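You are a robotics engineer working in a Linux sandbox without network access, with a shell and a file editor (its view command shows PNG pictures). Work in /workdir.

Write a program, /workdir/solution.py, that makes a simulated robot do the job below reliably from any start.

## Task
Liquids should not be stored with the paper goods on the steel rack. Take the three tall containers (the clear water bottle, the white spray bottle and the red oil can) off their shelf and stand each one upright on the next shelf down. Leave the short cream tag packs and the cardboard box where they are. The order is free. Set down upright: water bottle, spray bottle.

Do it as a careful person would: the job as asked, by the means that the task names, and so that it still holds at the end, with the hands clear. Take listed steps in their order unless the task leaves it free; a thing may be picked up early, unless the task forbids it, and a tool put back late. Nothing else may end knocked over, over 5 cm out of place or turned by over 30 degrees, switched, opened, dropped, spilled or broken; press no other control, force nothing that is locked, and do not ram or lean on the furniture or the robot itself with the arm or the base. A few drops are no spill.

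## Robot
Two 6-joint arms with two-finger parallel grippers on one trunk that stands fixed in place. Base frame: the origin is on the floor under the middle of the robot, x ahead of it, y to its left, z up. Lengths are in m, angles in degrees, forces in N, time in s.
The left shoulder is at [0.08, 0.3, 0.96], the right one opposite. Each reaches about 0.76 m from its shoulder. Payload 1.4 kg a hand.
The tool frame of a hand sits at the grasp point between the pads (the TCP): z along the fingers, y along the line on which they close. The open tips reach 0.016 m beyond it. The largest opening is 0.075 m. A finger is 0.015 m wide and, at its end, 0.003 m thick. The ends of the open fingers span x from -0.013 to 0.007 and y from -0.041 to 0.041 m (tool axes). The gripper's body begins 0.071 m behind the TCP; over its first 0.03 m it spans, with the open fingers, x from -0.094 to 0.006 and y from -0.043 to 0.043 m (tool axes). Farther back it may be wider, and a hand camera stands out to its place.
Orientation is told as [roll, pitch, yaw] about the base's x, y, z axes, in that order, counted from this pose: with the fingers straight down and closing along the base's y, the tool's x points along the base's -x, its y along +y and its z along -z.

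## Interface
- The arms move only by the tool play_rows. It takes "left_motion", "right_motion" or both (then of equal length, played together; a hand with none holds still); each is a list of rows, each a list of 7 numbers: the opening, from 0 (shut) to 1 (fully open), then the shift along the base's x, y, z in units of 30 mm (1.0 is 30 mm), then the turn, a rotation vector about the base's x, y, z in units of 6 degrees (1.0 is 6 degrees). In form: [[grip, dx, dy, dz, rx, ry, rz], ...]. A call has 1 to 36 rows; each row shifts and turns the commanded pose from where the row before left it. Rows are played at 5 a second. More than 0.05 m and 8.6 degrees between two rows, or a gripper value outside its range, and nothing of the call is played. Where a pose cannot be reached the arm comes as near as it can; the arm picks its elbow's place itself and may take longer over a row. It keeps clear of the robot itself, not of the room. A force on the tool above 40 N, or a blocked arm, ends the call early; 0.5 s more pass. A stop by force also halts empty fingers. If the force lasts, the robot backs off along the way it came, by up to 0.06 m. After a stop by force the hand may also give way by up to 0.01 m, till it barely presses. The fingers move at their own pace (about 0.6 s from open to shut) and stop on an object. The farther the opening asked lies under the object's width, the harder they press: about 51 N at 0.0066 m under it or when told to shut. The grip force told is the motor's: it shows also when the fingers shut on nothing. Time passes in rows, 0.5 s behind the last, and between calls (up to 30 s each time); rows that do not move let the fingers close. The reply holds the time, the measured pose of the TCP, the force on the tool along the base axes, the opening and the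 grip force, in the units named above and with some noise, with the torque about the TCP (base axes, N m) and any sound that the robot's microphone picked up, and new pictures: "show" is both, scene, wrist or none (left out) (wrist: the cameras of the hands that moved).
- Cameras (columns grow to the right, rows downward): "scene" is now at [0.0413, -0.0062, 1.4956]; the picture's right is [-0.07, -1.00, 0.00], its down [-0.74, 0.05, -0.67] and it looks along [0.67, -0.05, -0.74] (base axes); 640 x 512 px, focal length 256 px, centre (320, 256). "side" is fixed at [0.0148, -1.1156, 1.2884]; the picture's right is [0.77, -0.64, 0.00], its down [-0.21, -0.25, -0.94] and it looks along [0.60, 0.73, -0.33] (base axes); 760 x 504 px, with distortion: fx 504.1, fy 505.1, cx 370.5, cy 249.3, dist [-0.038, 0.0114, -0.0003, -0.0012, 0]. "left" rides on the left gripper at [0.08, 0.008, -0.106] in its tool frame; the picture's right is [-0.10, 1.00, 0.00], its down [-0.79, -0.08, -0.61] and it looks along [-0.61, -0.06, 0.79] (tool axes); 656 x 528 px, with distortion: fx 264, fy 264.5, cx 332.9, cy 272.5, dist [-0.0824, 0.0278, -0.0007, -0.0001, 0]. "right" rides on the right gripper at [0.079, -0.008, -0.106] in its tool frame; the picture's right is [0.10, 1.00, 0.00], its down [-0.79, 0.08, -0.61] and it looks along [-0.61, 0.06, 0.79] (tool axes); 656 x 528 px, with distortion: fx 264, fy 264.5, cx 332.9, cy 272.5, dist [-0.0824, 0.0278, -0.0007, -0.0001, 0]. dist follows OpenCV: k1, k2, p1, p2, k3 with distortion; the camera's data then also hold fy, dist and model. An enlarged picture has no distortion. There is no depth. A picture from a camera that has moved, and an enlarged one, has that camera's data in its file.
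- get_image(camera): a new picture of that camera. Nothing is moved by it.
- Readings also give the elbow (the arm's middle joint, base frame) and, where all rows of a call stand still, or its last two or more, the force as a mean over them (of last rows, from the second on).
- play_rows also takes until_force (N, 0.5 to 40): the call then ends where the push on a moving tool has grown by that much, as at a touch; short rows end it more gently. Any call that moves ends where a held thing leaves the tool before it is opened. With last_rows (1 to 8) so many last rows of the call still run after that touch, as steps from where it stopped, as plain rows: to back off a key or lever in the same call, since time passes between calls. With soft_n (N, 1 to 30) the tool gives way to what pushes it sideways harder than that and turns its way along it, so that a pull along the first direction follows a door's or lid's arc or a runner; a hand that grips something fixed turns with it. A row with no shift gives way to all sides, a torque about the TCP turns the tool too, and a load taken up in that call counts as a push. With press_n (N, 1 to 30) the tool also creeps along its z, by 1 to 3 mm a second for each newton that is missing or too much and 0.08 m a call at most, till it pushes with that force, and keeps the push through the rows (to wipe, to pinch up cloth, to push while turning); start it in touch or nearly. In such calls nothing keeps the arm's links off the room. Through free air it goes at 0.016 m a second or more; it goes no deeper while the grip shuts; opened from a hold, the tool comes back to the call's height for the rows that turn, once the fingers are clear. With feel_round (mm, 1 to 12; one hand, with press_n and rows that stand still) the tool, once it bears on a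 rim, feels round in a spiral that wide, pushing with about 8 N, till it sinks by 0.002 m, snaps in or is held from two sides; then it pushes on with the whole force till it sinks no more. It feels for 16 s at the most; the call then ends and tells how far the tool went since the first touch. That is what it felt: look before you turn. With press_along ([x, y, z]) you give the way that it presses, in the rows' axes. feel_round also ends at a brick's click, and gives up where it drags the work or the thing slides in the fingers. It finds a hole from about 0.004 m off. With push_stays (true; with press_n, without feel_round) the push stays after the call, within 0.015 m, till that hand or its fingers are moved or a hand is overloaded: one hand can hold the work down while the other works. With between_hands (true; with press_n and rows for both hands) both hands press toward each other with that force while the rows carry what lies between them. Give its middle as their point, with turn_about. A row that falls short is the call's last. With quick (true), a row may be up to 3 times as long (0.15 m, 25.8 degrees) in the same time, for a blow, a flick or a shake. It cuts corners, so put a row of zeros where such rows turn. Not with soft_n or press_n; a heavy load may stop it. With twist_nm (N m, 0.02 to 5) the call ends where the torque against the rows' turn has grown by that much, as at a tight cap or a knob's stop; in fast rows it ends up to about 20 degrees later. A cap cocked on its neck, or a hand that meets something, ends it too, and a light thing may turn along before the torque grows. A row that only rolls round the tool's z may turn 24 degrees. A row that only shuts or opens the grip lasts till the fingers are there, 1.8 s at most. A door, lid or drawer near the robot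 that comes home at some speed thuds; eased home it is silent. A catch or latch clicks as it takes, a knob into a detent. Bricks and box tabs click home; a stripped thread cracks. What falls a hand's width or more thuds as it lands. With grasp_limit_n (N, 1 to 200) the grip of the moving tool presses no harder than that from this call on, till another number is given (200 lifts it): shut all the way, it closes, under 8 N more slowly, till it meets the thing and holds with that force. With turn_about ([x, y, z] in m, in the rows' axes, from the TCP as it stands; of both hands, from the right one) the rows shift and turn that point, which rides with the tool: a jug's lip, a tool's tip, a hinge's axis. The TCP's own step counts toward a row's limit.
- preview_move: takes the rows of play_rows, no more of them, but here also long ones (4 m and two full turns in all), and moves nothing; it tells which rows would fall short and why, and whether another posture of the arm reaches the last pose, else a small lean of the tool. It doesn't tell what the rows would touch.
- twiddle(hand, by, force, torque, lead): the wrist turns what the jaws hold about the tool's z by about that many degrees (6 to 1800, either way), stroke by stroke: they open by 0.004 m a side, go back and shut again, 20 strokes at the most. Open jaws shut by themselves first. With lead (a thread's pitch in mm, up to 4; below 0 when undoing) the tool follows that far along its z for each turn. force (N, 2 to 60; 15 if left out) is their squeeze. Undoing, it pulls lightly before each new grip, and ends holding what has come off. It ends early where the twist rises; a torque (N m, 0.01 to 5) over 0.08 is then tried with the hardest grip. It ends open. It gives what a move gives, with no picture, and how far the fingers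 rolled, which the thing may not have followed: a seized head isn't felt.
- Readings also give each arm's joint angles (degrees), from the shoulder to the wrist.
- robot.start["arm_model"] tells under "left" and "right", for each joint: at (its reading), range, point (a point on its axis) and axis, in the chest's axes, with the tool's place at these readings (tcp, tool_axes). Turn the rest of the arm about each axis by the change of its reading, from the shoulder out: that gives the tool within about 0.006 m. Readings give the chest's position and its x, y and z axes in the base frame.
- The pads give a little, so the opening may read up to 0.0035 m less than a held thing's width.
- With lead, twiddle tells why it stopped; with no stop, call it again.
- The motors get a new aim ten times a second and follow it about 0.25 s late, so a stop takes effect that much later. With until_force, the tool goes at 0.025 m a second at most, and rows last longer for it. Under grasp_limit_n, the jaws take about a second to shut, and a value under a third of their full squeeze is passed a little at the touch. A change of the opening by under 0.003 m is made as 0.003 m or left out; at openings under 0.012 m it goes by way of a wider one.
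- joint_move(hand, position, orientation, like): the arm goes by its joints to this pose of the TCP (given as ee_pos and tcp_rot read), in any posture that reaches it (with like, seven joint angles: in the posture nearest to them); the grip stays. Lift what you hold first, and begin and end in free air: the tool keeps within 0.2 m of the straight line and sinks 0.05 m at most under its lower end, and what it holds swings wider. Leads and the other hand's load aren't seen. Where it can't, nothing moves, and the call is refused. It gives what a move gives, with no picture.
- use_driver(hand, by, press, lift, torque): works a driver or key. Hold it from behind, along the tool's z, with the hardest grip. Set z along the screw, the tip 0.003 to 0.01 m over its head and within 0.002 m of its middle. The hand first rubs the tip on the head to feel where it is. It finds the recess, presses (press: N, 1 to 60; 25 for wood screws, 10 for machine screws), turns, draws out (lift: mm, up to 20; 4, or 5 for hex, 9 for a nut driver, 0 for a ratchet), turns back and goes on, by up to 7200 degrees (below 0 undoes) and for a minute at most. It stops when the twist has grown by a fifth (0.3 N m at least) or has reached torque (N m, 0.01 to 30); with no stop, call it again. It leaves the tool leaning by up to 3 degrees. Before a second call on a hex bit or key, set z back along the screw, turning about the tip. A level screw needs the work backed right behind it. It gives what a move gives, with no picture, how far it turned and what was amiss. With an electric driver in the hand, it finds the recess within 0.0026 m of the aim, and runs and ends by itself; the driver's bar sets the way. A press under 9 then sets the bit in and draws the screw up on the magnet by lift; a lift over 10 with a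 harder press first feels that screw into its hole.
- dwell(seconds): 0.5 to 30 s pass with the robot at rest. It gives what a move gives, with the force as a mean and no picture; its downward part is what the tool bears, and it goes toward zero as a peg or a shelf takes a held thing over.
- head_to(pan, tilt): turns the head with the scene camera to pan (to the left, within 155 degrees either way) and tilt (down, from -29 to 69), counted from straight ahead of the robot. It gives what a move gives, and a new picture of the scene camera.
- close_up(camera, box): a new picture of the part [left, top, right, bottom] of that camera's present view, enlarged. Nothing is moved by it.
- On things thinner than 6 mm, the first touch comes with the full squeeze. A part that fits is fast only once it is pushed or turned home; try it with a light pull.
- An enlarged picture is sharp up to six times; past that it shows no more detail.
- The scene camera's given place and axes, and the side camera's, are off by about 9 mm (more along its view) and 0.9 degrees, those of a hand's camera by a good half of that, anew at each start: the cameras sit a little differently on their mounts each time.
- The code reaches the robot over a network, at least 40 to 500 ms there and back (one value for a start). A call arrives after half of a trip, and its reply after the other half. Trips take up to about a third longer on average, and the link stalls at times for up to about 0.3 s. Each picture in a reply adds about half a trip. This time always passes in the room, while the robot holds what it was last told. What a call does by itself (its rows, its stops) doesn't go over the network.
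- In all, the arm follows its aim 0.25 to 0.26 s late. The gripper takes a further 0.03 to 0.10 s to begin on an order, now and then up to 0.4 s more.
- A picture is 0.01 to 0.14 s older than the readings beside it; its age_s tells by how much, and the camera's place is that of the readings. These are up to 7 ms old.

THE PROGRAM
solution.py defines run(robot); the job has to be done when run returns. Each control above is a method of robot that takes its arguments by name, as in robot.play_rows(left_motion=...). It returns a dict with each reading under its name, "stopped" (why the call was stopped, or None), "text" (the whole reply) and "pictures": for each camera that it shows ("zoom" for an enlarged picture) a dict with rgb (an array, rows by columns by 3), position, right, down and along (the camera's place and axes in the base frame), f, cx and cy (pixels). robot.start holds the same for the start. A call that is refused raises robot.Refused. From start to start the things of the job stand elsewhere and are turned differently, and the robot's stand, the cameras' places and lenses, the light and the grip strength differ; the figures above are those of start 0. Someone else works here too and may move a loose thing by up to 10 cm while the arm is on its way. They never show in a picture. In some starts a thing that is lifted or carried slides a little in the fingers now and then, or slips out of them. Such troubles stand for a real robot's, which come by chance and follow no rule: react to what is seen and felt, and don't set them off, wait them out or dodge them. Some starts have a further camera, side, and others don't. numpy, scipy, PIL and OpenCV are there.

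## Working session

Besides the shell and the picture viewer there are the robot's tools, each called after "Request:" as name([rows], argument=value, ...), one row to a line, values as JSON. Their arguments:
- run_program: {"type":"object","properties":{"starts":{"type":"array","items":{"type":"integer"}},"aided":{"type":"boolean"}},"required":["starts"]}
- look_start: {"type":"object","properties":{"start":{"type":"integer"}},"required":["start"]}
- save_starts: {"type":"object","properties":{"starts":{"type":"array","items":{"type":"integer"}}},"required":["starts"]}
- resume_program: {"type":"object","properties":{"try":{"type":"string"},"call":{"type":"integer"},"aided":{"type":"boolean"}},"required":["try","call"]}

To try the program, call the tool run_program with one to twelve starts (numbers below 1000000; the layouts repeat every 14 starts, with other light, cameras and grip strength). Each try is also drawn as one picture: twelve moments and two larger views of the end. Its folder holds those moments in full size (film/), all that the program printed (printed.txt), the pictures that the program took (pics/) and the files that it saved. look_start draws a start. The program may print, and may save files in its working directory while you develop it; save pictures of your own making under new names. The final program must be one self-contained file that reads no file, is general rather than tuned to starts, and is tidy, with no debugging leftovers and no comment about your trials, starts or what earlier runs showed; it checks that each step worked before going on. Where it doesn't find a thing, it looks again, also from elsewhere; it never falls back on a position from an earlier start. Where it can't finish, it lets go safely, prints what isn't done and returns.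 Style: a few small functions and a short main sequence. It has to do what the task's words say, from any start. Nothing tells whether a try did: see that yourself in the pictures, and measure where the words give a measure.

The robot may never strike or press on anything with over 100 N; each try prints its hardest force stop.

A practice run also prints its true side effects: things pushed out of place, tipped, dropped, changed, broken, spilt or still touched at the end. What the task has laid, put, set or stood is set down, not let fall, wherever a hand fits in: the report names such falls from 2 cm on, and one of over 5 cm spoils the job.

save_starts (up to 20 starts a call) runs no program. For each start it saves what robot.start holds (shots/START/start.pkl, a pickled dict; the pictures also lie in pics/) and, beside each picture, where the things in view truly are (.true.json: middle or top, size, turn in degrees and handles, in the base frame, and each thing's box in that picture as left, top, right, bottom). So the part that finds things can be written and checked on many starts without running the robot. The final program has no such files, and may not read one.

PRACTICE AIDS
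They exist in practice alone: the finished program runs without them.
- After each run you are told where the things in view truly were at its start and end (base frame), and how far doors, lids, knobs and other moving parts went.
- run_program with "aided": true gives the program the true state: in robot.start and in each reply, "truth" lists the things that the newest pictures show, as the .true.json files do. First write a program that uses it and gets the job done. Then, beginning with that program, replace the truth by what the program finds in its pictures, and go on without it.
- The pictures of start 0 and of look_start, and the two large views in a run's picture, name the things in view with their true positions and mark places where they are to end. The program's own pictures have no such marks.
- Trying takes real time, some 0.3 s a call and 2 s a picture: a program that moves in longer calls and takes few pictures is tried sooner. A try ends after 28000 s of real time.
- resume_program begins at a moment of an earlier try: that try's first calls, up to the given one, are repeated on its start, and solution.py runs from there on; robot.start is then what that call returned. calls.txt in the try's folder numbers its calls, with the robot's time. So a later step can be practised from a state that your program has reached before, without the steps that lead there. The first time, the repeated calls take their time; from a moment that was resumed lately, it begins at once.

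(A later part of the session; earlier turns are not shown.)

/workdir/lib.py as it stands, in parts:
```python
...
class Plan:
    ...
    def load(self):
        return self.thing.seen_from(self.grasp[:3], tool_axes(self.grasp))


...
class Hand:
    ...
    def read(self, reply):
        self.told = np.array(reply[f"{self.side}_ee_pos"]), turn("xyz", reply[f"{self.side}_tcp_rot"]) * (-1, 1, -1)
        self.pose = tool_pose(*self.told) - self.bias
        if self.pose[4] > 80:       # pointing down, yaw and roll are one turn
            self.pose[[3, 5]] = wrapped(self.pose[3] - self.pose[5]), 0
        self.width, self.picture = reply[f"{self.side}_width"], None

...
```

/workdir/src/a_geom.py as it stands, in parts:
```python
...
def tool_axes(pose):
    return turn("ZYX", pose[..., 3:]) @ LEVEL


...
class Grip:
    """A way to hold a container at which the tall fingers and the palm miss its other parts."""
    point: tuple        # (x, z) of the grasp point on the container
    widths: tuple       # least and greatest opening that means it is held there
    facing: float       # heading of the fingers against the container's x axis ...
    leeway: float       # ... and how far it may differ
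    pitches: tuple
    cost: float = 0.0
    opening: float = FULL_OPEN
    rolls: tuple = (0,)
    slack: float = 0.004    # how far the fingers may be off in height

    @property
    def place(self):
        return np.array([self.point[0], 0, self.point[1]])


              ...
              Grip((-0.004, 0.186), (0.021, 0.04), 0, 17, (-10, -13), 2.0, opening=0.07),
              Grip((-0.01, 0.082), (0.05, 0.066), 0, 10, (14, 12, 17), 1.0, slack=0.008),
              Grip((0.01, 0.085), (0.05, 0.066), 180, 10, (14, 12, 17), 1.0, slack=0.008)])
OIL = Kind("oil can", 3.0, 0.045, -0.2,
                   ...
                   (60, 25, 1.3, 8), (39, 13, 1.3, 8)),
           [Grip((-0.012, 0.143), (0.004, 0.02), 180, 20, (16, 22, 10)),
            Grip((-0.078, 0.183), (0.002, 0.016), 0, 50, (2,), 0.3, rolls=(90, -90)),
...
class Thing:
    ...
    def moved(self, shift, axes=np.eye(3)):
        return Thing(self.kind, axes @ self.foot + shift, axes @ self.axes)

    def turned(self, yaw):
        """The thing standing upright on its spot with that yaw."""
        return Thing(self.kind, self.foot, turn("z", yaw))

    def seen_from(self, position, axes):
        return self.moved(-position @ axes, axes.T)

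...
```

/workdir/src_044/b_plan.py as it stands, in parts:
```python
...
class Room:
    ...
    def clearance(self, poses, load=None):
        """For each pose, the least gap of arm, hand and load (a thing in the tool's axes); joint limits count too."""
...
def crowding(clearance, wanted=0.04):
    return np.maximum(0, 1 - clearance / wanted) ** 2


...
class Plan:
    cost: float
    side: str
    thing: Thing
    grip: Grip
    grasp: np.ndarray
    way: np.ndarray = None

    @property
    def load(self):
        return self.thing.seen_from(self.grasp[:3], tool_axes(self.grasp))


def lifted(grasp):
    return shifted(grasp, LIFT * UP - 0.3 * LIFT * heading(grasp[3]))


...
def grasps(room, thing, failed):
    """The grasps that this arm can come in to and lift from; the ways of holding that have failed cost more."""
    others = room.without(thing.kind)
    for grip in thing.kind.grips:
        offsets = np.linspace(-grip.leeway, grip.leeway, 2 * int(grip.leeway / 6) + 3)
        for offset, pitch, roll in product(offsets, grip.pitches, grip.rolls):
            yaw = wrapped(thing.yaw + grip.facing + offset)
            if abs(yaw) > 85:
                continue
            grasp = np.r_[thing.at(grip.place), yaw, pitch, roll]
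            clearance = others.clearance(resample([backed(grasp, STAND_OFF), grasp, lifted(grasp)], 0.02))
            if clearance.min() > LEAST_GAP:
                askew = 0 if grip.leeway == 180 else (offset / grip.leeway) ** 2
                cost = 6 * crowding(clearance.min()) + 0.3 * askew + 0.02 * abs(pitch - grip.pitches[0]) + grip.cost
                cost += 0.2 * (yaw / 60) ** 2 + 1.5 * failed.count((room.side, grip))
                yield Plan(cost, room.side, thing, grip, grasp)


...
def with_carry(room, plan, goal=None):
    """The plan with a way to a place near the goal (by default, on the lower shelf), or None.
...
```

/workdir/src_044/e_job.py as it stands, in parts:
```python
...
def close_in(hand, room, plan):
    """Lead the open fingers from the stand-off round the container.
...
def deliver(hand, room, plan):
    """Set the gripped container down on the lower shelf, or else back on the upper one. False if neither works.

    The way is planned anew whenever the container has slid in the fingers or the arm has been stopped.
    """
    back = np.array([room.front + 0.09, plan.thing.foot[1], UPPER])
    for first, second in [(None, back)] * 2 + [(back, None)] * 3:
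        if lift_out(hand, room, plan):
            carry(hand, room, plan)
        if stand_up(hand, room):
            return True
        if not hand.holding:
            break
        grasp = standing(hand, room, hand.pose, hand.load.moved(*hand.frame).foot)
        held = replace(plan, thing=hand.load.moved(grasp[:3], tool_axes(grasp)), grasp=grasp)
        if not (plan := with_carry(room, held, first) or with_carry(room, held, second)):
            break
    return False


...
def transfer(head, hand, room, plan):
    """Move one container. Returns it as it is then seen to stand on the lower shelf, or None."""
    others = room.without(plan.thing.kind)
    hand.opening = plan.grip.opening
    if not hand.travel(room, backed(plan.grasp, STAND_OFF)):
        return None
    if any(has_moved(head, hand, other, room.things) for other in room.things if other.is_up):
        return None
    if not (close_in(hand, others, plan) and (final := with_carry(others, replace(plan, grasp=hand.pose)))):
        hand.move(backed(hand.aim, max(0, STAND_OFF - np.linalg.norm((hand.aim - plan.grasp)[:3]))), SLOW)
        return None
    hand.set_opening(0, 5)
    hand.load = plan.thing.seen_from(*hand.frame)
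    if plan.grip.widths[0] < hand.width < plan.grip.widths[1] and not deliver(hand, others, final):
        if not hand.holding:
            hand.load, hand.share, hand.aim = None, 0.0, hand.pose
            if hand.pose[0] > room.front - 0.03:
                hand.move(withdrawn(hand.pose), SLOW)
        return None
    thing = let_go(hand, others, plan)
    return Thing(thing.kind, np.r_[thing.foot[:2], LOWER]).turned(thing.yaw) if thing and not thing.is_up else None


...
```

```bash
cd /workdir; export OMP_NUM_THREADS=1; python3 - <<'E'
import pickle,numpy as np
np.set_printoptions(precision=3,suppress=True,linewidth=200)
L=pickle.load(open('runs/044_start213/log.pkl','rb'))
for e in L[96:113]:
    if 'right_ee_pos' not in e: continue
    print(e['n'],e['call'],e['right_ee_pos'],e['right_tcp_rot'],e['right_wrist_force'],e['right_joint angles'],(e.get('stopped') or '')[:300])
    a=e.get('args',{})
    if e['n']==105: print(np.array(a['right_motion']))
    for t in e.get('truth',[]):
        if t['name']=='spray bottle' and e['call']=='dwell': print('   T',t['centre'],t['tilt'],t['foot_top_z'])
E
python3 - <<'E'
import pickle,glob,numpy as np
# the largest forces at rest in all late runs
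out=[]
for d in sorted(glob.glob('runs/04[046]_*')):
    L=pickle.load(open(d+'/log.pkl','rb'))
    for e in L:
        for s in('left','right'):
            if e['call']=='dwell': out.append((round(np.linalg.norm(e[s+'_mean force']),1),d[5:],e['n'],s,e[s+'_mean force'],e[s+'_ee_pos'],e[s+'_width']))
for o in sorted(out,reverse=True)[:14]: print(o)
E
```

```text
97 play_rows [0.6764, 0.0288, 1.1653] [159.8, -75.5, -146.4] [-4.2, -2.7, 0.0] [32.5, 45.8, 0.0, 56.6, -26.8, 109.1, 0.3] 
98 dwell [0.6764, 0.0288, 1.1653] [159.8, -75.5, -146.4] [-5.3, -2.5, -0.1] [32.5, 45.8, 0.0, 56.5, -26.8, 109.1, 0.3] 
   T [0.7, 0.035, 1.083] 0 [0.948, 1.218]
99 play_rows [0.3915, -0.0582, 1.2057] [159.7, -71.4, -79.4] [4.9, 2.5, -6.8] [13.3, -1.7, 0.0, 121.9, -67.7, 29.4, 40.5] 
100 dwell [0.3916, -0.0582, 1.2056] [159.6, -71.4, -79.4] [4.5, 2.4, -6.5] [13.3, -1.7, 0.0, 121.9, -67.7, 29.4, 40.4] 
   T [0.408, -0.039, 1.135] 11 [0.991, 1.279]
102 play_rows [0.6018, 0.1265, 0.7348] [167.2, -76.0, -105.3] [-9.6, -2.7, 6.6] [30.7, 108.1, 0.0, 35.1, -68.9, 60.1, 11.2] 
103 dwell [0.6018, 0.1265, 0.7349] [167.2, -76.0, -105.3] [-8.8, -3.1, 6.5] [30.7, 108.1, 0.0, 35.1, -68.9, 60.1, 11.2] 
   T [0.618, 0.131, 0.661] 4 [0.523, 0.8]
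105 play_rows [0.6133, 0.1362, 0.7395] [153.3, -79.1, -91.2] [9.0, 4.9, -6.8] [30.8, 107.0, 0.0, 31.1, -59.4, 59.7, 10.7] stopped in row 3 (right hand): the force on the tool passed its limit at 40 N (the readings are from after the stop); the commanded pose is now the measured one
[[0.    0.019 0.063 0.017 0.    0.    0.   ]
 [0.    0.037 0.125 0.033 0.    0.    0.   ]
 [0.    0.019 0.063 0.017 0.    0.    0.   ]]
106 dwell [0.6115, 0.1356, 0.7359] [151.4, -79.4, -89.4] [-6.4, -3.0, 3.0] [30.9, 106.8, 0.0, 32.1, -59.7, 59.7, 10.6] 
   T [0.618, 0.133, 0.661] 6 [0.522, 0.801]
107 dwell [0.6115, 0.1356, 0.7359] [151.4, -79.4, -89.4] [-6.4, -2.8, 2.5] [30.9, 106.8, 0.0, 32.1, -59.7, 59.7, 10.6] 
   T [0.618, 0.133, 0.661] 6 [0.522, 0.801]
108 play_rows [0.6104, 0.1371, 0.736] [151.3, -79.4, -89.0] [0.9, 1.1, -2.1] [31.0, 107.1, 0.0, 31.6, -59.4, 59.5, 10.6] 
109 dwell [0.6104, 0.1372, 0.736] [151.3, -79.4, -89.0] [1.6, 1.8, -2.3] [31.0, 107.1, 0.0, 31.6, -59.4, 59.5, 10.6] 
   T [0.615, 0.136, 0.66] 4 [0.523, 0.797]
110 play_rows [0.6103, 0.1365, 0.7367] [154.3, -79.0, -92.2] [9.5, 5.4, -7.9] [31.0, 107.2, 0.0, 31.8, -60.5, 59.9, 10.7] 
111 dwell [0.6103, 0.1365, 0.7367] [154.2, -79.0, -92.2] [9.1, 5.6, -8.2] [31.0, 107.2, 0.0, 31.8, -60.5, 59.9, 10.7] 
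   T [0.61, 0.134, 0.66] 2 [0.524, 0.796]
(np.float64(13.2), '044_start213', 111, 'right', [9.12, 5.42, -7.84], [0.6103, 0.1365, 0.7367], 0.0541)
(np.float64(11.7), '040_start210', 68, 'left', [-10.36, 2.39, -4.77], [0.7257, 0.1757, 1.0818], 0.0578)
(np.float64(11.6), '044_start213', 114, 'right', [7.07, 4.02, -8.26], [0.5769, 0.0989, 0.7263], 0.0541)
(np.float64(11.5), '044_start213', 103, 'right', [-8.5, -3.13, 7.16], [0.6018, 0.1265, 0.7349], 0.0301)
(np.float64(11.4), '046_start205', 110, 'right', [-7.96, -5.93, 5.59], [0.6194, 0.1296, 0.6539], 0.0574)
(np.float64(11.4), '040_start206', 107, 'left', [-8.63, 5.65, 4.83], [0.5939, -0.1367, 0.6531], 0.0387)
(np.float64(11.1), '046_start205', 107, 'right', [-7.53, -5.54, 6.05], [0.6154, 0.1268, 0.6534], 0.0574)
(np.float64(10.9), '044_start213', 115, 'right', [6.56, 3.86, -7.84], [0.577, 0.0988, 0.7264], 0.0541)
(np.float64(10.2), '044_start217', 100, 'left', [-4.68, 1.55, -8.98], [0.3933, -0.0123, 1.1917], 0.0298)
(np.float64(10.0), '046_start205', 145, 'left', [-6.68, 4.64, 5.74], [0.6626, -0.0069, 0.7123], 0.0307)
(np.float64(9.9), '046_start206', 97, 'left', [-3.57, 1.12, -9.18], [0.363, 0.0066, 1.1892], 0.0291)
(np.float64(9.8), '040_start200', 104, 'right', [-3.72, -4.54, -7.84], [0.5014, 0.1829, 1.1937], 0.0311)
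(np.float64(9.6), '044_start217', 68, 'left', [-6.06, 3.78, 6.47], [0.6229, -0.1282, 0.7277], 0.0068)
(np.float64(9.5), '040_start210', 57, 'left', [-8.85, 1.77, -2.85], [0.7191, 0.1789, 1.0672], 0.075)
```

```bash
cd /workdir; ls -t *.py *.sh | head -40; cat mk.sh; grep -l "rng" *.py; python3 - <<'E'
import json
for st in range(14):
    T=json.load(open(f'shots/{st}/pics/000_scene.true.json'))['things']
    print(st,[(t['name'][:5],t.get('centre',t.get('top'))[:2],t['yaw']) for t in T if t['name'] in('water bottle','spray bottle','oil can','fourth rack shelf')])
E
```

```text
solution.py
lib.py
final.py
slides.py
chk.py
drop.py
t2.py
slips.py
force.py
blk3.py
h2.py
rp2.py
h1.py
m2.py
t11.py
t10.py
m1.py
t9.py
summ.py
blk2.py
replay.py
blk.py
sol_keep.py
cal2.py
cal.py
lg.py
vf.py
w9.py
w8.py
bench.py
vz.py
mk.sh
w6.py
w7.py
w5.py
w4.py
w2b.py
w3.py
w2.py
w1.py
cat src/a_geom.py src/b_plan.py src/c_look.py src/c_find.py src/d_hand.py src/e_job.py > final.py
cat final.py src/truth.py > lib.py
cat final.py src/spy.py > solution.py
bench.py
final.py
lib.py
sol_keep.py
solution.py
t10.py
t2.py
0 [('water', [0.72, 0.18], 107.0), ('fourt', [0.715, -0.15], -90.0), ('spray', [0.652, 0.025], 9.0), ('oil c', [0.626, -0.12], 0.0)]
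1 [('water', [0.567, 0.147], 124.0), ('fourt', [0.715, -0.15], -90.0), ('spray', [0.709, 0.107], 29.0), ('oil c', [0.592, -0.082], -77.0)]
2 [('water', [0.632, 0.206], -140.0), ('fourt', [0.715, -0.15], -90.0), ('spray', [0.589, 0.057], -128.0), ('oil c', [0.657, -0.07], -178.0)]
3 [('water', [0.593, 0.158], 135.0), ('fourt', [0.715, -0.1], -90.0), ('spray', [0.7, 0.035], -104.0), ('oil c', [0.633, -0.131], -11.0)]
4 [('water', [0.572, 0.178], 129.0), ('fourt', [0.715, -0.15], -90.0), ('spray', [0.635, 0.018], 88.0), ('oil c', [0.584, -0.12], -2.0)]
5 [('water', [0.669, 0.084], 123.0), ('fourt', [0.715, -0.15], -90.0), ('spray', [0.602, -0.02], 164.0), ('oil c', [0.584, -0.129], -179.0)]
6 [('water', [0.694, 0.177], 109.0), ('fourt', [0.715, -0.15], -90.0), ('spray', [0.567, 0.109], 148.0), ('oil c', [0.605, -0.053], -17.0)]
7 [('water', [0.527, 0.14], -137.0), ('fourt', [0.715, -0.15], -90.0), ('spray', [0.642, 0.13], 173.0), ('oil c', [0.593, -0.049], 3.0)]
8 [('water', [0.563, 0.094], -144.0), ('fourt', [0.715, -0.2], -90.0), ('spray', [0.677, -0.036], -64.0), ('oil c', [0.579, -0.179], 7.0)]
9 [('water', [0.544, 0.154], -172.0), ('fourt', [0.715, -0.2], -90.0), ('spray', [0.647, 0.029], 33.0), ('oil c', [0.631, -0.161], -178.0)]
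10 [('water', [0.686, 0.326], 38.0), ('fourt', [0.715, -0.1], -90.0), ('spray', [0.622, 0.148], 3.0), ('oil c', [0.576, 0.021], 171.0)]
11 [('water', [0.707, 0.054], -80.0), ('fourt', [0.715, -0.2], -90.0), ('spray', [0.64, -0.118], -16.0), ('oil c', [0.625, -0.253], 13.0)]
12 [('water', [0.548, 0.212], 163.0), ('fourt', [0.715, -0.1], -90.0), ('spray', [0.577, 0.041], 10.0), ('oil c', [0.603, -0.083], -158.0)]
13 [('water', [0.694, 0.124], 90.0), ('fourt', [0.715, -0.15], -90.0), ('spray', [0.595, 0.061], 77.0), ('oil c', [0.712, -0.122], -154.0)]
```

```bash
cd /workdir; cat t10.py; cat chk.py; cat src/truth.py; cat src/c_look.py src/c_find.py
```

```text
# offline planner over random layouts: t10.py FIRST LAST
from t2 import *
def layout(seed):
    rng=np.random.default_rng(1000+seed); mid=rng.choice((-.1,-.15,-.15,-.2))
    while True:
        things=[Thing(k,np.array([rng.uniform(*x),mid+rng.uniform(*y),UPPER])).turned(rng.uniform(-180,180)) for k,x,y in
            ((WATER,(.53,.72),(.23,.43)),(SPRAY,(.56,.715),(.08,.28)),(OIL,(.55,.70),(-.05,.125)))]
        if min(np.linalg.norm(a.foot-b.foot) for i,a in enumerate(things) for b in things[:i])<.11: continue
        if min(a.distance(b.at(b.kind.points)).min() for a in things for b in things if a is not b)<.03: continue
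        x,dy=(.58,rng.uniform(-.075,.08)) if rng.random()<.65 else (rng.uniform(.58,.70),0)
        T=[t for t in json.load(open('shots/0/pics/000_scene.true.json'))['things'] if 'tag' in t['name']]
        for t in T:
            t['centre']=np.array(t['centre'])+((x-.626,dy+mid+.15,0) if t['centre'][0]<.78 else (0,mid+.15,0))
        bx=[(t['centre'],t['size'],t['yaw']) for t in T]+[((.677,mid-.382,1.008),(.33,.25,.12),-90),((.59,mid-.3,.563),(.284,.036,.078),-90),((.77,mid-.3,.55),(.35,.22,.06),-90)]
        cl=np.vstack([np.stack(np.meshgrid(*[np.linspace(-a/2,a/2,int(a/.005)+2) for a in s]),-1).reshape(-1,3)@turn('z',y).T+c for c,s,y in bx])
        if min(t.distance(cl).min() for t in things)>.015: return .495,mid,things,cl,{s:biases(rng) for s in SIDE}
if __name__=='__main__':
  for seed in (range(int(sys.argv[1]),int(sys.argv[2])) if len(sys.argv)==3 else map(int,sys.argv[1].split(','))):
    front,mid,things,cl,B=layout(seed); show=[]; t0=time.time()
    r=job(front,mid,things,cl,B,show)
    print('%3d'%seed,'p%2.0f %2.0f'%(B['left'][4],B['right'][4]),' | '.join('%-29s'%x for x in show),r,flush=True)
# chk.py RUN: verdict a start from the reports
import glob,sys,re,os
for d in sorted(glob.glob('runs/%s_*'%sys.argv[1])): print(d,os.listdir(d))

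def from_truth(truth):
    things=[];clutter=[]
    T={t['name']:t for t in truth}
    mid=T['fourth rack shelf']['top'][1]
    for k,off in ((WATER,0),(SPRAY,.004),(OIL,.025)):
        t=T[k.name]
        things.append(Thing(k,np.r_[t['centre'][:2],UPPER]+off*heading(t['yaw']),turn('z',t['yaw'])))
    bx=[(t['centre'],t['size'],t['yaw']) for t in truth if 'tag' in t['name']]
    bx+=[((.677,mid-.382,1.008),(.33,.25,.12),-90),((.59,mid-.3,.563),(.284,.036,.078),-90),((.77,mid-.3,.55),(.35,.22,.06),-90)]
    for c,s,y in bx:
        g=np.stack(np.meshgrid(*[np.linspace(-a/2,a/2,int(a/.005)+2) for a in s]),-1).reshape(-1,3)
        clutter.append(g@turn('z',y).T+c)
    return .495,mid,things,np.vstack(clutter)

# ---------------------------------------------------------------- pictures

AS_TOLD = np.zeros(3), np.eye(3)
FAINT_EDGE = 0.03


class View:
    """A picture, kept as log colours and their gradients, and its camera; `mount` corrects it in its own axes."""

    def __init__(self, picture, mount=AS_TOLD):
        self.position = np.array(picture["position"])
        self.axes = np.array([picture[name] for name in ("right", "down", "along")]).T
        self.remount(mount)
        self.focal = np.array([picture["f"], picture.get("fy", picture["f"])])
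        self.centre = np.array([picture["cx"], picture["cy"]]) - 0.5
        lens = np.vstack([np.c_[np.diag(self.focal), self.centre], UP])
        self.rgb = cv2.undistort(np.asarray(picture["rgb"], np.uint8), lens, np.array(picture.get("dist", np.zeros(5))))
        red, green, blue = np.log(cv2.GaussianBlur(self.rgb.astype(np.float32), (0, 0), 0.8) + 12).transpose(2, 0, 1)
        self.colour = np.dstack([(red + green + blue) / 3, red - green, green - blue])
        dy, dx = np.gradient(self.colour, axis=(0, 1))
        self.tensor = np.dstack([np.sum(dx * dx - dy * dy, 2), np.sum(2 * dx * dy, 2), np.sum(dx * dx + dy * dy, 2)])
        self.edges = {0: self.tensor[..., :2] / (self.tensor[..., 2:] + FAINT_EDGE**2)}

    def project(self, points):
        """Pixels and depths."""
        local = (points - self.position) @ self.axes
        depth = np.maximum(local[..., 2], 0.01)
        return self.centre + self.focal * local[..., :2] / depth[..., None], depth

    def remount(self, mount):
        self.position, self.axes = self.position + self.axes @ mount[0], self.axes @ mount[1]

    def mount(self, seen, known):
        """The correction that makes a thing which was seen at one pose appear at its known pose."""
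        position, axes = known.at((self.position - seen.foot) @ seen.axes), known.axes @ seen.axes.T @ self.axes
        return (position - self.position) @ self.axes, self.axes.T @ axes

    def edginess(self, pixels, normals, blur=0):
        """From -1 to 1: how plainly an edge with that normal runs through each pixel."""
        if blur not in self.edges:
            self.edges[blur] = cv2.GaussianBlur(self.edges[0], (0, 0), blur)
        return np.sum(sample(self.edges[blur], pixels) * doubled(normals), -1)


def doubled(normals):
    return np.stack([normals[..., 0] ** 2 - normals[..., 1] ** 2, 2 * normals[..., 0] * normals[..., 1]], -1)


def sample(image, pixels):
    return cv2.remap(image, np.atleast_3d(pixels).astype(np.float32), None, cv2.INTER_LINEAR)


def silhouettes(view, thing):
    """For each piece: its colour, depth, outline corners in space and in pixels, and the outward normals of its sides."""
    for colour, corners in thing.kind.pieces:
        points = thing.at(corners)
        pixels, depths = view.project(points)
        ring = cv2.convexHull(pixels.astype(np.float32), returnPoints=False)[:, 0]
        sides = np.roll(pixels[ring], -1, 0) - pixels[ring]
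        yield colour, depths.mean(), points[ring], pixels[ring], sides[:, ::-1] * (1, -1) / (np.hypot(*sides.T)[:, None] + 1e-9)


def within(pixels, corners, normals, margin=0.0):
    return np.all(pixels @ normals.T < np.sum(corners * normals, 1) + margin, axis=1)


def outline(view, thing, others=(), step=3.0):
    """Points on the visible colour borders of a thing: in space, in pixels, and their normals."""
    shapes = list(silhouettes(view, thing))
    points, normals, owners = [], [], []
    for owner, (_, _, corners, pixels, sides) in enumerate(shapes):
        marks = np.r_[0, np.cumsum(np.hypot(*(np.roll(pixels, -1, 0) - pixels).T))]
        at = np.interp(np.arange(0.5, marks[-1], max(step, marks[-1] / 600)), marks, np.arange(len(marks)))
        side = at.astype(int)
        points.append(corners[side] + (at - side)[:, None] * (np.roll(corners, -1, 0) - corners)[side])
        normals.append(sides[side])
        owners += [owner] * len(side)
    points, normals, owners = np.vstack(points), np.vstack(normals), np.array(owners)
    pixels, depths = view.project(points)
    colours = np.array([shape[0] for shape in shapes])[owners]
    seen = np.all((pixels > 4) & (pixels < np.array(view.rgb.shape[1::-1]) - 5), axis=1)
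    for index, (colour, depth, _, corners, sides) in enumerate(shapes):
        seen &= ~(within(pixels + 0.7 * normals, corners, sides) & ((colours == colour) | (depths > depth)) & (owners != index))
    for other in others:
        for colour, depth, _, corners, sides in silhouettes(view, other):
            seen &= ~(within(pixels, corners, sides, 3) & ((depths > depth) | (colour == "black")))
    return points[seen], pixels[seen], normals[seen]


def changed(thing, change, pivot):
    """The thing shifted along and turned about its own axes, round a pivot."""
    axes = thing.axes @ Rotation.from_rotvec(change[3:], degrees=True).as_matrix() @ thing.axes.T
    return thing.moved(pivot - axes @ pivot + thing.axes @ change[:3], axes)


def motions(view, thing, points, pivot):
    """How far each point's pixel goes for each of the six changes of the thing."""
    pixels = view.project(points)[0]
    nudges = [0.001 * axis for axis in thing.axes.T] + [np.cross(np.radians(0.001) * axis, points - pivot) for axis in thing.axes.T]
    return np.stack([(view.project(points + 0.01 * nudge)[0] - pixels) / 1e-5 for nudge in nudges], -1)


def best(fits):
    return max(fits, key=lambda found: found[1])


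def likeliest(view, guess, spread, others, pivot, count):
    """Changes of the guess, in units of their spread, that bring its outline near edges: found by chance, then improved."""
    points, _, normals = outline(view, guess, others)
    points, normals = (part[::len(part) // 120 + 1] for part in (points - pivot, normals))
    chance = np.random.default_rng(0)

    def scores(changes, blur):
        real = (changes * spread).reshape(-1, 2, 3) @ guess.axes.T
        turns = Rotation.from_rotvec(-real[:, 1], degrees=True).as_matrix()
        found = view.edginess(view.project(points @ turns + pivot + real[:, :1])[0], normals, blur).mean(1)
        return found.reshape(changes.shape[:-1]) * (1 - 0.01 * np.sum(changes**2, -1))

    changes = chance.normal(size=(800 * count, 6))
    changes = changes[np.argsort(-scores(changes, 3.0))[:4 * count]]
    for scatter, blur in ((0.3, 3.0), (0.15, 2.0), (0.08, 1.5)):
        trials = changes[:, None] + scatter * chance.normal(size=(len(changes), 60, 6)) * chance.random((60, 6))
        found = scores(trials, blur)
        changes = trials[np.arange(len(trials)), found.argmax(1)][np.argsort(-found.max(1))]
    return changes[:count]


def refine(view, guess, spread, others, pivot, change):
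    """Draw the changed guess onto the edges near its outline. Returns its pose and its score from 0 to 1."""
    for reach in (8, 5, 5, 3, 2, 0):
        thing = changed(guess, change * spread, pivot)
        points, pixels, normals = outline(view, thing, others)
        if len(points) < 20:
            return guess, 0.0
        if not reach:
            return thing, view.edginess(pixels[None], normals).mean()
        offsets = np.arange(-1.5 * reach, 1.5 * reach + 0.1, 0.5)
        tensor = sample(view.tensor, pixels[:, None] + offsets[:, None] * normals[:, None])
        across = np.sum(tensor[..., :2] * doubled(normals)[:, None], -1)
        ridges = (across >= ndimage.maximum_filter1d(across, 5, axis=1)) * np.maximum(across, 0) / (tensor[..., 2] + FAINT_EDGE**2)
        effect = np.einsum("ni,nij->nj", normals, motions(view, thing, points, pivot) * spread)
        step = np.zeros(6)
        for width in np.geomspace(reach, reach / 2.5, 4):
            pull = ridges**2 * np.exp(-0.5 * ((offsets - (effect @ step)[:, None]) / width) ** 2)
            pull /= (pull.sum(1, keepdims=True) + 0.15) * 4 * width**2
            step = np.linalg.solve(effect.T * pull.sum(1) @ effect + np.eye(6), effect.T @ (pull @ offsets) - change)
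        change = change + step


def fit(view, guess, spread, others=(), pivot=None, count=5):
    """The pose near the guess whose outline lies best on the picture's edges, and its score from 0 to 1.

    `spread` is how far the three shifts and the three turns round the pivot may be off.
    """
    if len(outline(view, guess, others)[0]) < 20:
        return guess, 0.0
    case = view, guess, np.array(spread), others, guess.centre if pivot is None else pivot
    return best(refine(*case, change) for change in likeliest(*case, count))


# ---------------------------------------------------------------- finding things

def peaks(places, scores, apart, count):
    """The best-scoring places that lie some way apart."""
    scores = scores.copy()
    for _ in range(count):
        place = places[np.argmax(scores)]
        scores[np.linalg.norm(places - place, axis=1) < apart] = -np.inf
        yield place


def find_rack(view):
    """The rack, whose foot lies under the middle of its front, as the camera sees it; and the fit's score."""
    rack = Thing(Shape(RACK), np.array([0.5, 0, 0]))
    points, _, normals = outline(view, rack, step=8)
    shifts = np.array(list(product(np.arange(-0.12, 0.12, 0.008), np.arange(-0.36, 0.36, 0.01), [0])))
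    scores = view.edginess(view.project(points + shifts[:, None])[0], normals, 3.0).mean(1)
    return best(fit(view, rack.moved(shift), (0.03, 0.03, 0.01, 0.9, 0.9, 0.9), pivot=view.position)
                for shift in peaks(shifts, scores, 0.06, 2))


def colour_match(view, kind, feet):
    """From 0 to 1: how well the colours along the container's axis show where it would stand on each foot."""
    light, reddish, yellowish = view.colour.transpose(2, 0, 1)
    tints = {"yellow": ramp(yellowish, 0.6, 1.0) * ramp(reddish, 0.6, 0.4), "red": ramp(reddish, 0.6, 1.0),
             "white": ramp(yellowish, 0.3, 0.15) * ramp(light, 4.3, 4.9)}
    matches = []
    for tint, image in tints.items():
        marks = [corners.mean(0) for colour, corners in kind.pieces if colour == tint and abs(corners[:, 0].mean()) < 0.001]
        if marks:
            image = cv2.GaussianBlur(image, (0, 0), view.focal[0] / 200)
            matches.append(sample(image, view.project(feet[:, None] + marks)[0]).mean(1))
    return np.mean(matches, axis=0)


def settle(view, guess, others, step):
    """The upright pose near the guess that fits best, whatever its yaw, which is tried in steps."""
    def fitted(thing):
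        return fit(view, thing, (0.015, 0.015, 1e-4, 0.01, 0.01, step), others, count=1)

    def likeness(thing):
        _, pixels, normals = outline(view, thing, others)
        return view.edginess(pixels[None], normals, 1.5).sum() / (len(pixels) + 1) if len(pixels) else 0

    if guess.kind is WATER:
        return fitted(guess)
    found = best(fitted(guess.turned(yaw)) for yaw in range(0, 360, 8 * step))
    turns = sorted((found[0].turned(yaw) for yaw in range(0, 360, step)), key=likeness)
    return best([found, *map(fitted, turns[-3:])])


def search(view, kind, rack, level, others):
    """The likeliest upright pose of a container on a shelf, and its score from shape and colour."""
    feet = rack.at(np.array(list(product(np.arange(0.01, 0.42, 0.006), np.arange(-0.54, 0.54, 0.006), [level]))))
    fits = [settle(view, Thing(kind, foot), others, 15) for foot in peaks(feet, colour_match(view, kind, feet), 0.05, 3)]
    return best((thing, score * (0.6 + 0.4 * colour_match(view, kind, thing.foot[None])[0])) for thing, score in fits)


def from_above(view, rack, height, things):
    """A level plane in the rack in 5 mm cells: their places, their colours less the wood's, and which of them are in view."""
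    cells = rack.at(np.dstack(np.broadcast_arrays(*np.ogrid[0.015:0.36:0.005, -0.54:0.54:0.005], height)))
    hidden = np.zeros(view.rgb.shape[:2], np.uint8)
    for thing in (rack, *things):
        for _, _, corners, ring, _ in silhouettes(view, thing):
            if corners[:, 2].max() > height + 0.003:
                cv2.fillConvexPoly(hidden, ring.round().astype(np.int32), 1)
    pixels = view.project(cells)[0]
    seen, colour = sample(cv2.dilate(hidden, np.ones((5, 5))), pixels) == 0, sample(view.colour, pixels)
    wood = np.array([np.median(row[shown] if shown.any() else row, axis=0) for row, shown in zip(colour, seen)])
    return cells, ndimage.gaussian_filter1d(colour - wood[:, None], 1.2, axis=0), seen


def blobs(mask, least):
    labels, count = ndimage.label(ndimage.binary_closing(mask, np.ones((3, 4))), np.ones((3, 3)))
    return [labels == label for label in range(1, count + 1) if np.sum(labels == label) > least]


def clutter(view, rack, level, things):
    """Points that fill whatever else is on a shelf: low things with pale tops, and long, dark ones, taken to be tall."""
    cells, colour, seen = from_above(view, rack, level + 0.036, things)
    pale = colour @ (1, -1, -1)
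    tops = [cells[blob] for blob in blobs(seen & (np.minimum(pale, ndimage.white_tophat(pale, (1, 23))) > 0.2), 45)]
    cells, colour, seen = from_above(view, rack, level, things)
    edges = (np.linalg.norm(np.gradient(colour, axis=1), axis=2) > 0.08) | (np.linalg.norm(colour[..., 1:], axis=2) > 0.5)
    tops += [cells[ndimage.binary_dilation(blob, iterations=8)] + 0.125 * UP        # flaps overhang a box's base
             for blob in blobs(seen & edges, 250) if colour[blob][:, 0].mean() < -0.2]
    points = np.vstack([np.zeros((0, 3))] + [top - drop * UP for top in tops for drop in np.arange(0, top[0, 2] - level, 0.007)])
    for thing in things:
        points = points[thing.distance(points) > 0.02]
    return points
```

```bash
cd /workdir; export OMP_NUM_THREADS=1; (timeout 570 python3 t10.py 0 24 > o1.txt &  timeout 570 python3 t10.py 24 48 > o2.txt; wait); cat o1.txt o2.txt | sed -E 's/ h[0-9/-]+//g; s/ o-?[0-9]+//g' | cut -c1-230
```

```text
  0 p-1  5 Wl0 1.3 g28 s15 0.66 0.24 | Or0 1.8 g26 s15 0.59 -0.18 | Sl4 3.9 g28 s9 0.59 -0.03 
  1 p 5 -3 Wl0 1.4 g28 s9 0.62 0.30 | Ol1 1.7 g28 s13 0.59 -0.15 | Sr2 2.7 g28 s9 0.59 0.06 
  2 p-0  1 Wl0 1.7 g28 s10 0.59 0.27 | Or0 2.1 g26 s10 0.59 -0.15 | Sr0 7.4 g26 s6 0.59 0.06 
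  3 p 1 -2 Wl0 1.5 g28 s10 0.62 0.30 | Sl1 3.1 g28 s9 0.59 -0.06 | Ol0 6.8 g28 s9 0.66 0.09 
  4 p 5 -4 Wl0 1.5 g28 s9 0.59 0.30 | Or0 2.6 g26 s11 0.59 -0.18 | Sl2 3.6 g28 s9 0.59 0.00 
  5 p 3 -6 Wl0 1.5 g28 s10 0.59 0.27 | Or0 1.9 g28 s9 0.59 -0.15 | Sl2 3.8 g23 s9 0.59 0.06 
  6 p-5 -2 Wl0 1.6 g28 s12 0.59 0.30 | Or1 3.1 g25 s10 0.62 -0.15 | Sr1 3.4 g28 s9 0.62 0.09 
  7 p 1  6 Wl0 1.6 g28 s11 0.62 0.30 | Ol1 1.8 g28 s11 0.62 -0.15 | Sr1 2.3 g28 s9 0.59 0.06 
  8 p 5 -2 Wl0 1.3 g28 s22 0.62 0.24 | Ol1 1.8 g28 s10 0.59 -0.15 | Sl0 3.5 g27 s9 0.59 0.06 
  9 p-0 -0 Wl1 3.3 g28 s8 0.62 0.27 | Sl2 6.5 g28 s9 0.59 0.00 | Or2 3.5 g28 s9 0.62 -0.18 
 10 p-0 -4 Ol1 2.5 g28 s11 0.66 -0.15 | Sr2 3.9 g25 s9 0.62 0.06 | Wl0 1.9 g28 s9 0.62 0.30 
 11 p-8  5 Wl0 1.6 g28 s11 0.62 0.30 | Sl6 2.6 g28 s10 0.59 0.06 | Or1 1.3 g28 s12 0.62 -0.18 
 12 p 2 -4 Sl2 2.7 g28 s10 0.59 -0.03 | Wl0 1.9 g28 s10 0.62 0.30 | Or0 3.4 g19 s10 0.59 -0.21 
 13 p 3  4 Sl2 1.5 g28 s9 0.62 0.03 | Wl0 1.9 g28 s10 0.59 0.27 | Or0 2.0 g28 s14 0.59 -0.15 
 14 p-6 -1 Sr4 2.7 g28 s9 0.59 0.12 | Ol0 2.3 g28 s10 0.62 -0.15 | Wl1 3.2 g26 s11 0.59 0.33 
 15 p 9  1 Wl0 1.1 g28 s17 0.62 0.30 | Sl1 2.2 g28 s9 0.59 0.00 | Or0 3.8 g18 s4 0.59 -0.18 
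 16 p-3  1 Wl0 1.9 g26 s10 0.62 0.27 | Or1 2.6 g28 s9 0.62 -0.18 | Sl2 5.1 g19 s9 0.62 0.00 
 17 p-3  6 Wl0 1.3 g28 s9 0.59 0.27 | Or0 1.9 g26 s10 0.59 -0.21 | Sr0 2.9 g28 s7 0.59 0.06 
 18 p-0 -5 Wl0 1.4 g21 s11 0.62 0.30 | Sl1 3.1 g28 s10 0.59 0.00 | Or0 2.0 g28 s9 0.59 -0.21 
 19 p-2 -0 Sr2 3.2 g23 s12 0.59 0.12 | Or0 2.1 g28 s9 0.59 -0.12 | Wl1 3.7 g28 s10 0.59 0.33 
 20 p-2  4 Or0 1.8 g28 s10 0.59 -0.15 | Sl0 5.2 g19 s8 0.62 0.03 | Wl1 3.8 g28 s10 0.59 0.27 
 21 p 4  7 Sl1 1.7 g28 s11 0.62 0.03 | Wl1 3.8 g22 s11 0.59 0.27 NONE [('oil can', array([ 0.688, -0.075]), -120)]{'left': array([ 10.,   4., -22.,  -1.,   4.,  -2.]), 'right': array([ 31.,  11., -29.,   3.,   7.,  -3.])}
 22 p 0 -1 Wl0 1.5 g28 s10 0.59 0.27 | Ol1 2.6 g28 s10 0.66 -0.15 | Sr1 5.2 g19 s7 0.62 0.12 
 23 p-4 -1 Wl0 1.9 g28 s9 0.62 0.30 | Or1 2.1 g28 s10 0.62 -0.09 | Sr2 3.0 g28 s9 0.59 0.06 
 24 p 1 -1 Wl0 1.7 g28 s11 0.62 0.24 | Ol0 2.0 g28 s8 0.59 -0.12 | Sr5 9.6 g28 s7 0.59 0.12 
 25 p 3 -3 Sl0 2.5 g28 s9 0.59 0.00 | Or1 6.3 g26 s10 0.69 -0.21 | Wl1 5.1 g21 s10 0.59 0.27 
 26 p-3 -3 Sr1 2.8 g28 s9 0.59 0.12 | Or1 2.0 g28 s11 0.62 -0.09 | Wl0 3.7 g25 s9 0.69 0.27 
 27 p-6  2 Wl0 1.6 g28 s10 0.59 0.30 | Ol0 2.1 g28 s9 0.59 -0.15 | Sl1 7.6 g19 s8 0.62 0.00 
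 28 p 3 -3 Wl0 1.5 g28 s9 0.62 0.30 | Or0 2.0 g28 s10 0.59 -0.15 | Sl1 3.4 g26 s8 0.62 0.06 
 29 p-2 -4 Sr4 3.4 g28 s9 0.59 0.06 | Or1 4.2 g28 s9 0.66 -0.18 | Wl1 6.3 g14 s11 0.69 0.27 
 30 p 5 -3 Sl2 2.1 g28 s10 0.62 0.00 | Wl0 1.5 g28 s10 0.59 0.27 | Ol1 2.8 g28 s10 0.59 -0.21 
 31 p-1  1 Sr0 2.3 g28 s10 0.59 0.09 | Ol0 1.7 g28 s11 0.59 -0.15 | Wl1 5.1 g25 s9 0.69 0.24 
 32 p-0  0 Sl2 2.2 g28 s9 0.62 0.00 | Wl0 1.8 g28 s10 0.62 0.30 | Or0 3.5 g23 s6 0.59 -0.21 
 33 p-7 -2 Wl0 1.5 g28 s9 0.62 0.30 | Or0 1.7 g28 s10 0.59 -0.15 | Sl4 10.2 g13 s4 0.69 0.09 
 34 p 5  4 Wl0 1.1 g28 s13 0.62 0.30 | Or1 1.4 g28 s12 0.62 -0.15 | Sr0 4.7 g19 s9 0.62 0.00 
 35 p 1 -8 Wl0 1.2 g28 s14 0.62 0.27 | Sl2 3.3 g28 s9 0.59 -0.06 NONE [('oil can', array([ 0.63 , -0.099]), 117)]{'left': array([-2.,  1., -5.,  1.,  1.,  3.]), 'right': array([-12.,   4.,  42.,  -1.,  -8.,   5.])}
 36 p 3 -4 Wl0 1.6 g28 s9 0.59 0.27 | Sl1 2.7 g28 s10 0.59 -0.03 | Or0 5.0 g28 s10 0.59 -0.21 
 37 p-3 -4 Wl0 1.5 g28 s9 0.62 0.27 | Ol1 3.2 g16 s11 0.62 -0.18 | Sl0 5.3 g19 s9 0.66 0.06 
 38 p 5 -1 Wl0 1.2 g21 s11 0.59 0.27 | Ol0 2.2 g28 s12 0.59 -0.06 | Sr1 4.8 g19 s9 0.59 0.12 
 39 p-2 -5 Wl0 1.5 g28 s9 0.62 0.27 | Sl1 3.9 g28 s9 0.59 -0.09 | Or3 13.7 g15 s9 0.59 0.15 
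 40 p-2 -1 Sr2 2.6 g28 s9 0.59 0.06 | Wl0 2.6 g16 s10 0.59 0.30 | Or1 4.8 g28 s8 0.66 -0.12 
 41 p 1 -2 Wl0 1.4 g28 s10 0.59 0.27 | Ol1 1.5 g28 s10 0.62 -0.18 | Sr4 5.7 g22 s6 0.59 0.12 
 42 p 2 -3 Wl0 1.6 g28 s10 0.59 0.27 | Sl2 2.8 g28 s9 0.59 0.00 | Or1 4.5 g20 s9 0.69 -0.21 
 43 p 2 -4 Wl0 1.1 g28 s11 0.66 0.33 | Sl1 2.2 g28 s9 0.66 -0.03 | Ol1 2.0 g28 s15 0.59 -0.18 
 44 p 1  1 Wl0 1.7 g28 s9 0.62 0.24 | Sl2 3.3 g28 s8 0.59 0.03 | Ol0 4.6 g17 s9 0.59 -0.12 
 45 p-2  4 Wl0 1.6 g28 s10 0.62 0.24 | Or1 3.9 g14 s9 0.59 -0.15 | Sr4 2.8 g28 s9 0.59 0.03 
 46 p-4 -8 Wl0 1.4 g21 s17 0.66 0.24 | Sl0 5.7 g19 s9 0.69 -0.03 | Or1 10.0 g17 s9 0.62 0.06 
 47 p 4 -5 Sl0 1.7 g28 s10 0.62 0.03 | Wl1 3.8 g12 s13 0.59 0.27 | Ol3 5.4 g28 s10 0.59 -0.15 
```

```bash
cd /workdir; export OMP_NUM_THREADS=1; python3 - <<'E'
def sub(f,*pairs):
    s=open(f).read()
    for a,b in pairs:
        assert s.count(a)==1,(f,a,s.count(a))
        s=s.replace(a,b)
    open(f,'w').write(s)
sub('src/a_geom.py',
 ("    slack: float = 0.004    # how far the fingers may be off in height\n",
  "    slack: float = 0.004    # how far the fingers may be off in height\n    flat: bool = False      # whether shutting them turns the container square to them\n"),
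 ("Grip((-0.01, 0.082), (0.05, 0.066), 0, 10, (14, 12, 17), 1.0, slack=0.008)","Grip((-0.01, 0.082), (0.05, 0.066), 0, 10, (14, 12, 17), 1.0, slack=0.008, flat=True)"),
 ("Grip((0.01, 0.085), (0.05, 0.066), 180, 10, (14, 12, 17), 1.0, slack=0.008)","Grip((0.01, 0.085), (0.05, 0.066), 180, 10, (14, 12, 17), 1.0, slack=0.008, flat=True)"),
 ("[Grip((-0.012, 0.143), (0.004, 0.02), 180, 20, (16, 22, 10)),","[Grip((-0.012, 0.143), (0.004, 0.02), 180, 18, (16, 22, 10), flat=True),\n            Grip((-0.012, 0.143), (0.004, 0.02), 180, 34, (16, 22, 10), 2.5, flat=True),"))
sub('src/b_plan.py',
 ("""    grasp: np.ndarray
    way: np.ndarray = None

    @property
    def load(self):
        return self.thing.seen_from(self.grasp[:3], tool_axes(self.grasp))
""","""    grasp: np.ndarray
    load: Thing
    way: np.ndarray = None


def in_hand(thing, grip, grasp):
    \"\"\"The container in the tool's axes, once the fingers have shut on it.\"\"\"
    thing = thing.turned(grasp[3] - grip.facing) if grip.flat else thing
    return thing.seen_from(grasp[:3], tool_axes(grasp))
"""),
 ("""                askew = 0 if grip.leeway == 180 else (offset / grip.leeway) ** 2
                cost = 6 * crowding(clearance.min()) + 0.3 * askew + 0.02 * abs(pitch - grip.pitches[0]) + grip.cost
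                cost += 0.2 * (yaw / 60) ** 2 + 1.5 * failed.count((room.side, grip))
                yield Plan(cost, room.side, thing, grip, grasp)
""","""                load, askew = in_hand(thing, grip, grasp), 0 if grip.leeway == 180 else (offset / grip.leeway) ** 2
                cost = 6 * crowding(clearance.min()) + 6 * crowding(others.clearance(lifted(grasp)[None], load)[0], 0.02)
                cost += 0.3 * askew + 0.02 * abs(pitch - grip.pitches[0]) + 0.2 * (yaw / 60) ** 2
                yield Plan(cost + grip.cost + 1.5 * failed.count((room.side, grip)), room.side, thing, grip, grasp, load)
"""))
sub('src/e_job.py',
 ("        held = replace(plan, thing=hand.load.moved(grasp[:3], tool_axes(grasp)), grasp=grasp)\n","        held = replace(plan, grasp=grasp, load=hand.load)\n"),
 ("""    if not (close_in(hand, others, plan) and (final := with_carry(others, replace(plan, grasp=hand.pose)))):
""","""    arrived = close_in(hand, others, plan)
    final = arrived and with_carry(others, replace(plan, grasp=hand.pose, load=in_hand(plan.thing, plan.grip, hand.pose)))
    if not final:
"""),
 ("    hand.load = plan.thing.seen_from(*hand.frame)\n","    hand.load = in_hand(plan.thing, plan.grip, hand.pose)\n"))
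E
sh mk.sh; (timeout 570 python3 t10.py 21,35,39,46,3,47 > o1.txt &  timeout 570 python3 t2.py 1 0 1 2 3 4 5 6 7 8 9 10 11 12 13 > o2.txt; wait); cat o1.txt o2.txt | sed -E 's/ h[0-9/-]+//g' | cut -c1-230
```

```text
 21 p 4  7 Sl1 o-79 1.7 g28 s11 0.62 0.03 | Wl1 o0 3.8 g22 s11 0.59 0.27 NONE [('oil can', array([ 0.688, -0.075]), -120)]{'left': array([ 10.,   4., -22.,  -1.,   4.,  -2.]), 'right': array([ 31.,  11., -29.,   3.,   7.,  -3.])}
 35 p 1 -8 Wl0 o0 1.2 g28 s14 0.62 0.27 | Sl2 o79 3.3 g28 s9 0.59 -0.06 NONE [('oil can', array([ 0.63 , -0.099]), 117)]{'left': array([-2.,  1., -5.,  1.,  1.,  3.]), 'right': array([-12.,   4.,  42.,  -1.,  -8.,   5.])}
 39 p-2 -5 Wl0 o-0 1.5 g28 s9 0.62 0.27 | Sl1 o-79 3.9 g28 s9 0.59 -0.09 | Or4 o0 13.7 g15 s9 0.59 0.15 
 46 p-4 -8 Wl0 o-0 1.4 g21 s17 0.66 0.24 | Sl0 o0 5.7 g19 s9 0.69 -0.03 | Or2 o0 10.0 g17 s9 0.62 0.06 
  3 p 1 -2 Wl0 o0 1.5 g28 s10 0.62 0.30 | Sl1 o-79 3.1 g28 s9 0.59 -0.06 | Ol0 o0 7.6 g26 s9 0.71 0.09 
 47 p 4 -5 Sl0 o0 1.7 g28 s10 0.62 0.03 | Ol4 o0 5.4 g28 s10 0.59 -0.15 | Wl1 o0 4.7 g12 s13 0.59 0.27 
 0 pitch -3  3 Or2 o-0 1.5 g28 s10 0.66 -0.15     | Wl0 o0 1.9 g28 s9 0.62 0.30        | Sr4 o-176 2.8 g28 s10 0.59 0.06     20s
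 1 pitch -2  2 Wl0 o0 1.6 g28 s9 0.59 0.24        | Or2 o-0 2.7 g28 s11 0.59 -0.15     | Sl4 o176 7.5 g19 s9 0.69 0.09       15s
 2 pitch  3  4 Wl0 o-0 1.5 g28 s10 0.59 0.27      | Sl1 o-79 2.4 g28 s10 0.59 0.00     | Or0 o0 3.0 g28 s9 0.69 -0.21        16s
 3 pitch  2 -3 Wl0 o0 1.4 g28 s11 0.62 0.30       | Sl1 o-79 3.2 g28 s9 0.59 -0.06     | Ol2 o-0 5.7 g14 s9 0.62 -0.18       19s
 4 pitch  2 -1 Wl0 o0 1.6 g28 s11 0.59 0.30       | Sl2 o79 2.7 g28 s10 0.59 0.06      | Or2 o-0 1.8 g28 s9 0.62 -0.12       19s
 5 pitch  1  4 Or0 o0 1.9 g26 s9 0.59 -0.21       | Sr0 o0 2.6 g28 s9 0.59 0.06        | Wl0 o0 1.9 g28 s9 0.62 0.27         17s
 6 pitch  2 -0 Sl0 o0 2.7 g28 s9 0.59 -0.03       | Wl0 o0 1.6 g28 s9 0.62 0.30        | Or2 o-0 3.4 g28 s10 0.66 -0.18      18s
 7 pitch  2  5 Wl0 o-0 1.5 g28 s9 0.59 0.27       | Ol2 o-0 2.2 g27 s10 0.66 -0.18     | Sr3 o33 4.8 g28 s8 0.59 0.09        18s
 8 pitch 11 -1 Wl0 o-0 1.2 g28 s19 0.62 0.27      | Or2 o-0 1.9 g28 s10 0.62 -0.09     | Sr1 o-79 4.9 g19 s8 0.62 0.09       18s
 9 pitch  3 -0 Wl0 o-0 1.2 g28 s11 0.62 0.30      | Or0 o0 1.5 g28 s9 0.62 -0.18       | Sr4 o-180 2.8 g28 s10 0.59 0.03     20s
10 pitch  1  5 Wl0 o0 1.3 g28 s19 0.59 0.27       | Or0 o0 1.9 g26 s10 0.59 -0.18      | Sl4 o-180 4.9 g19 s9 0.62 0.03      15s
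11 pitch  1  2 Or2 o0 1.4 g28 s10 0.62 -0.24      | Sr4 o-180 2.9 g28 s10 0.59 0.09    | Wl0 o-0 4.1 g27 s7 0.69 0.27        16s
12 pitch -2  0 Wl0 o0 1.0 g28 s13 0.62 0.27       | Or0 o-0 2.3 g26 s13 0.59 -0.12     | Sr4 o-180 4.3 g28 s10 0.59 0.00     20s
13 pitch  8  2 Sl2 o79 1.7 g28 s9 0.62 0.00       | Wl1 o0 2.2 g28 s10 0.59 0.27       | Or0 o-0 2.2 g28 s9 0.59 -0.18       17s
```

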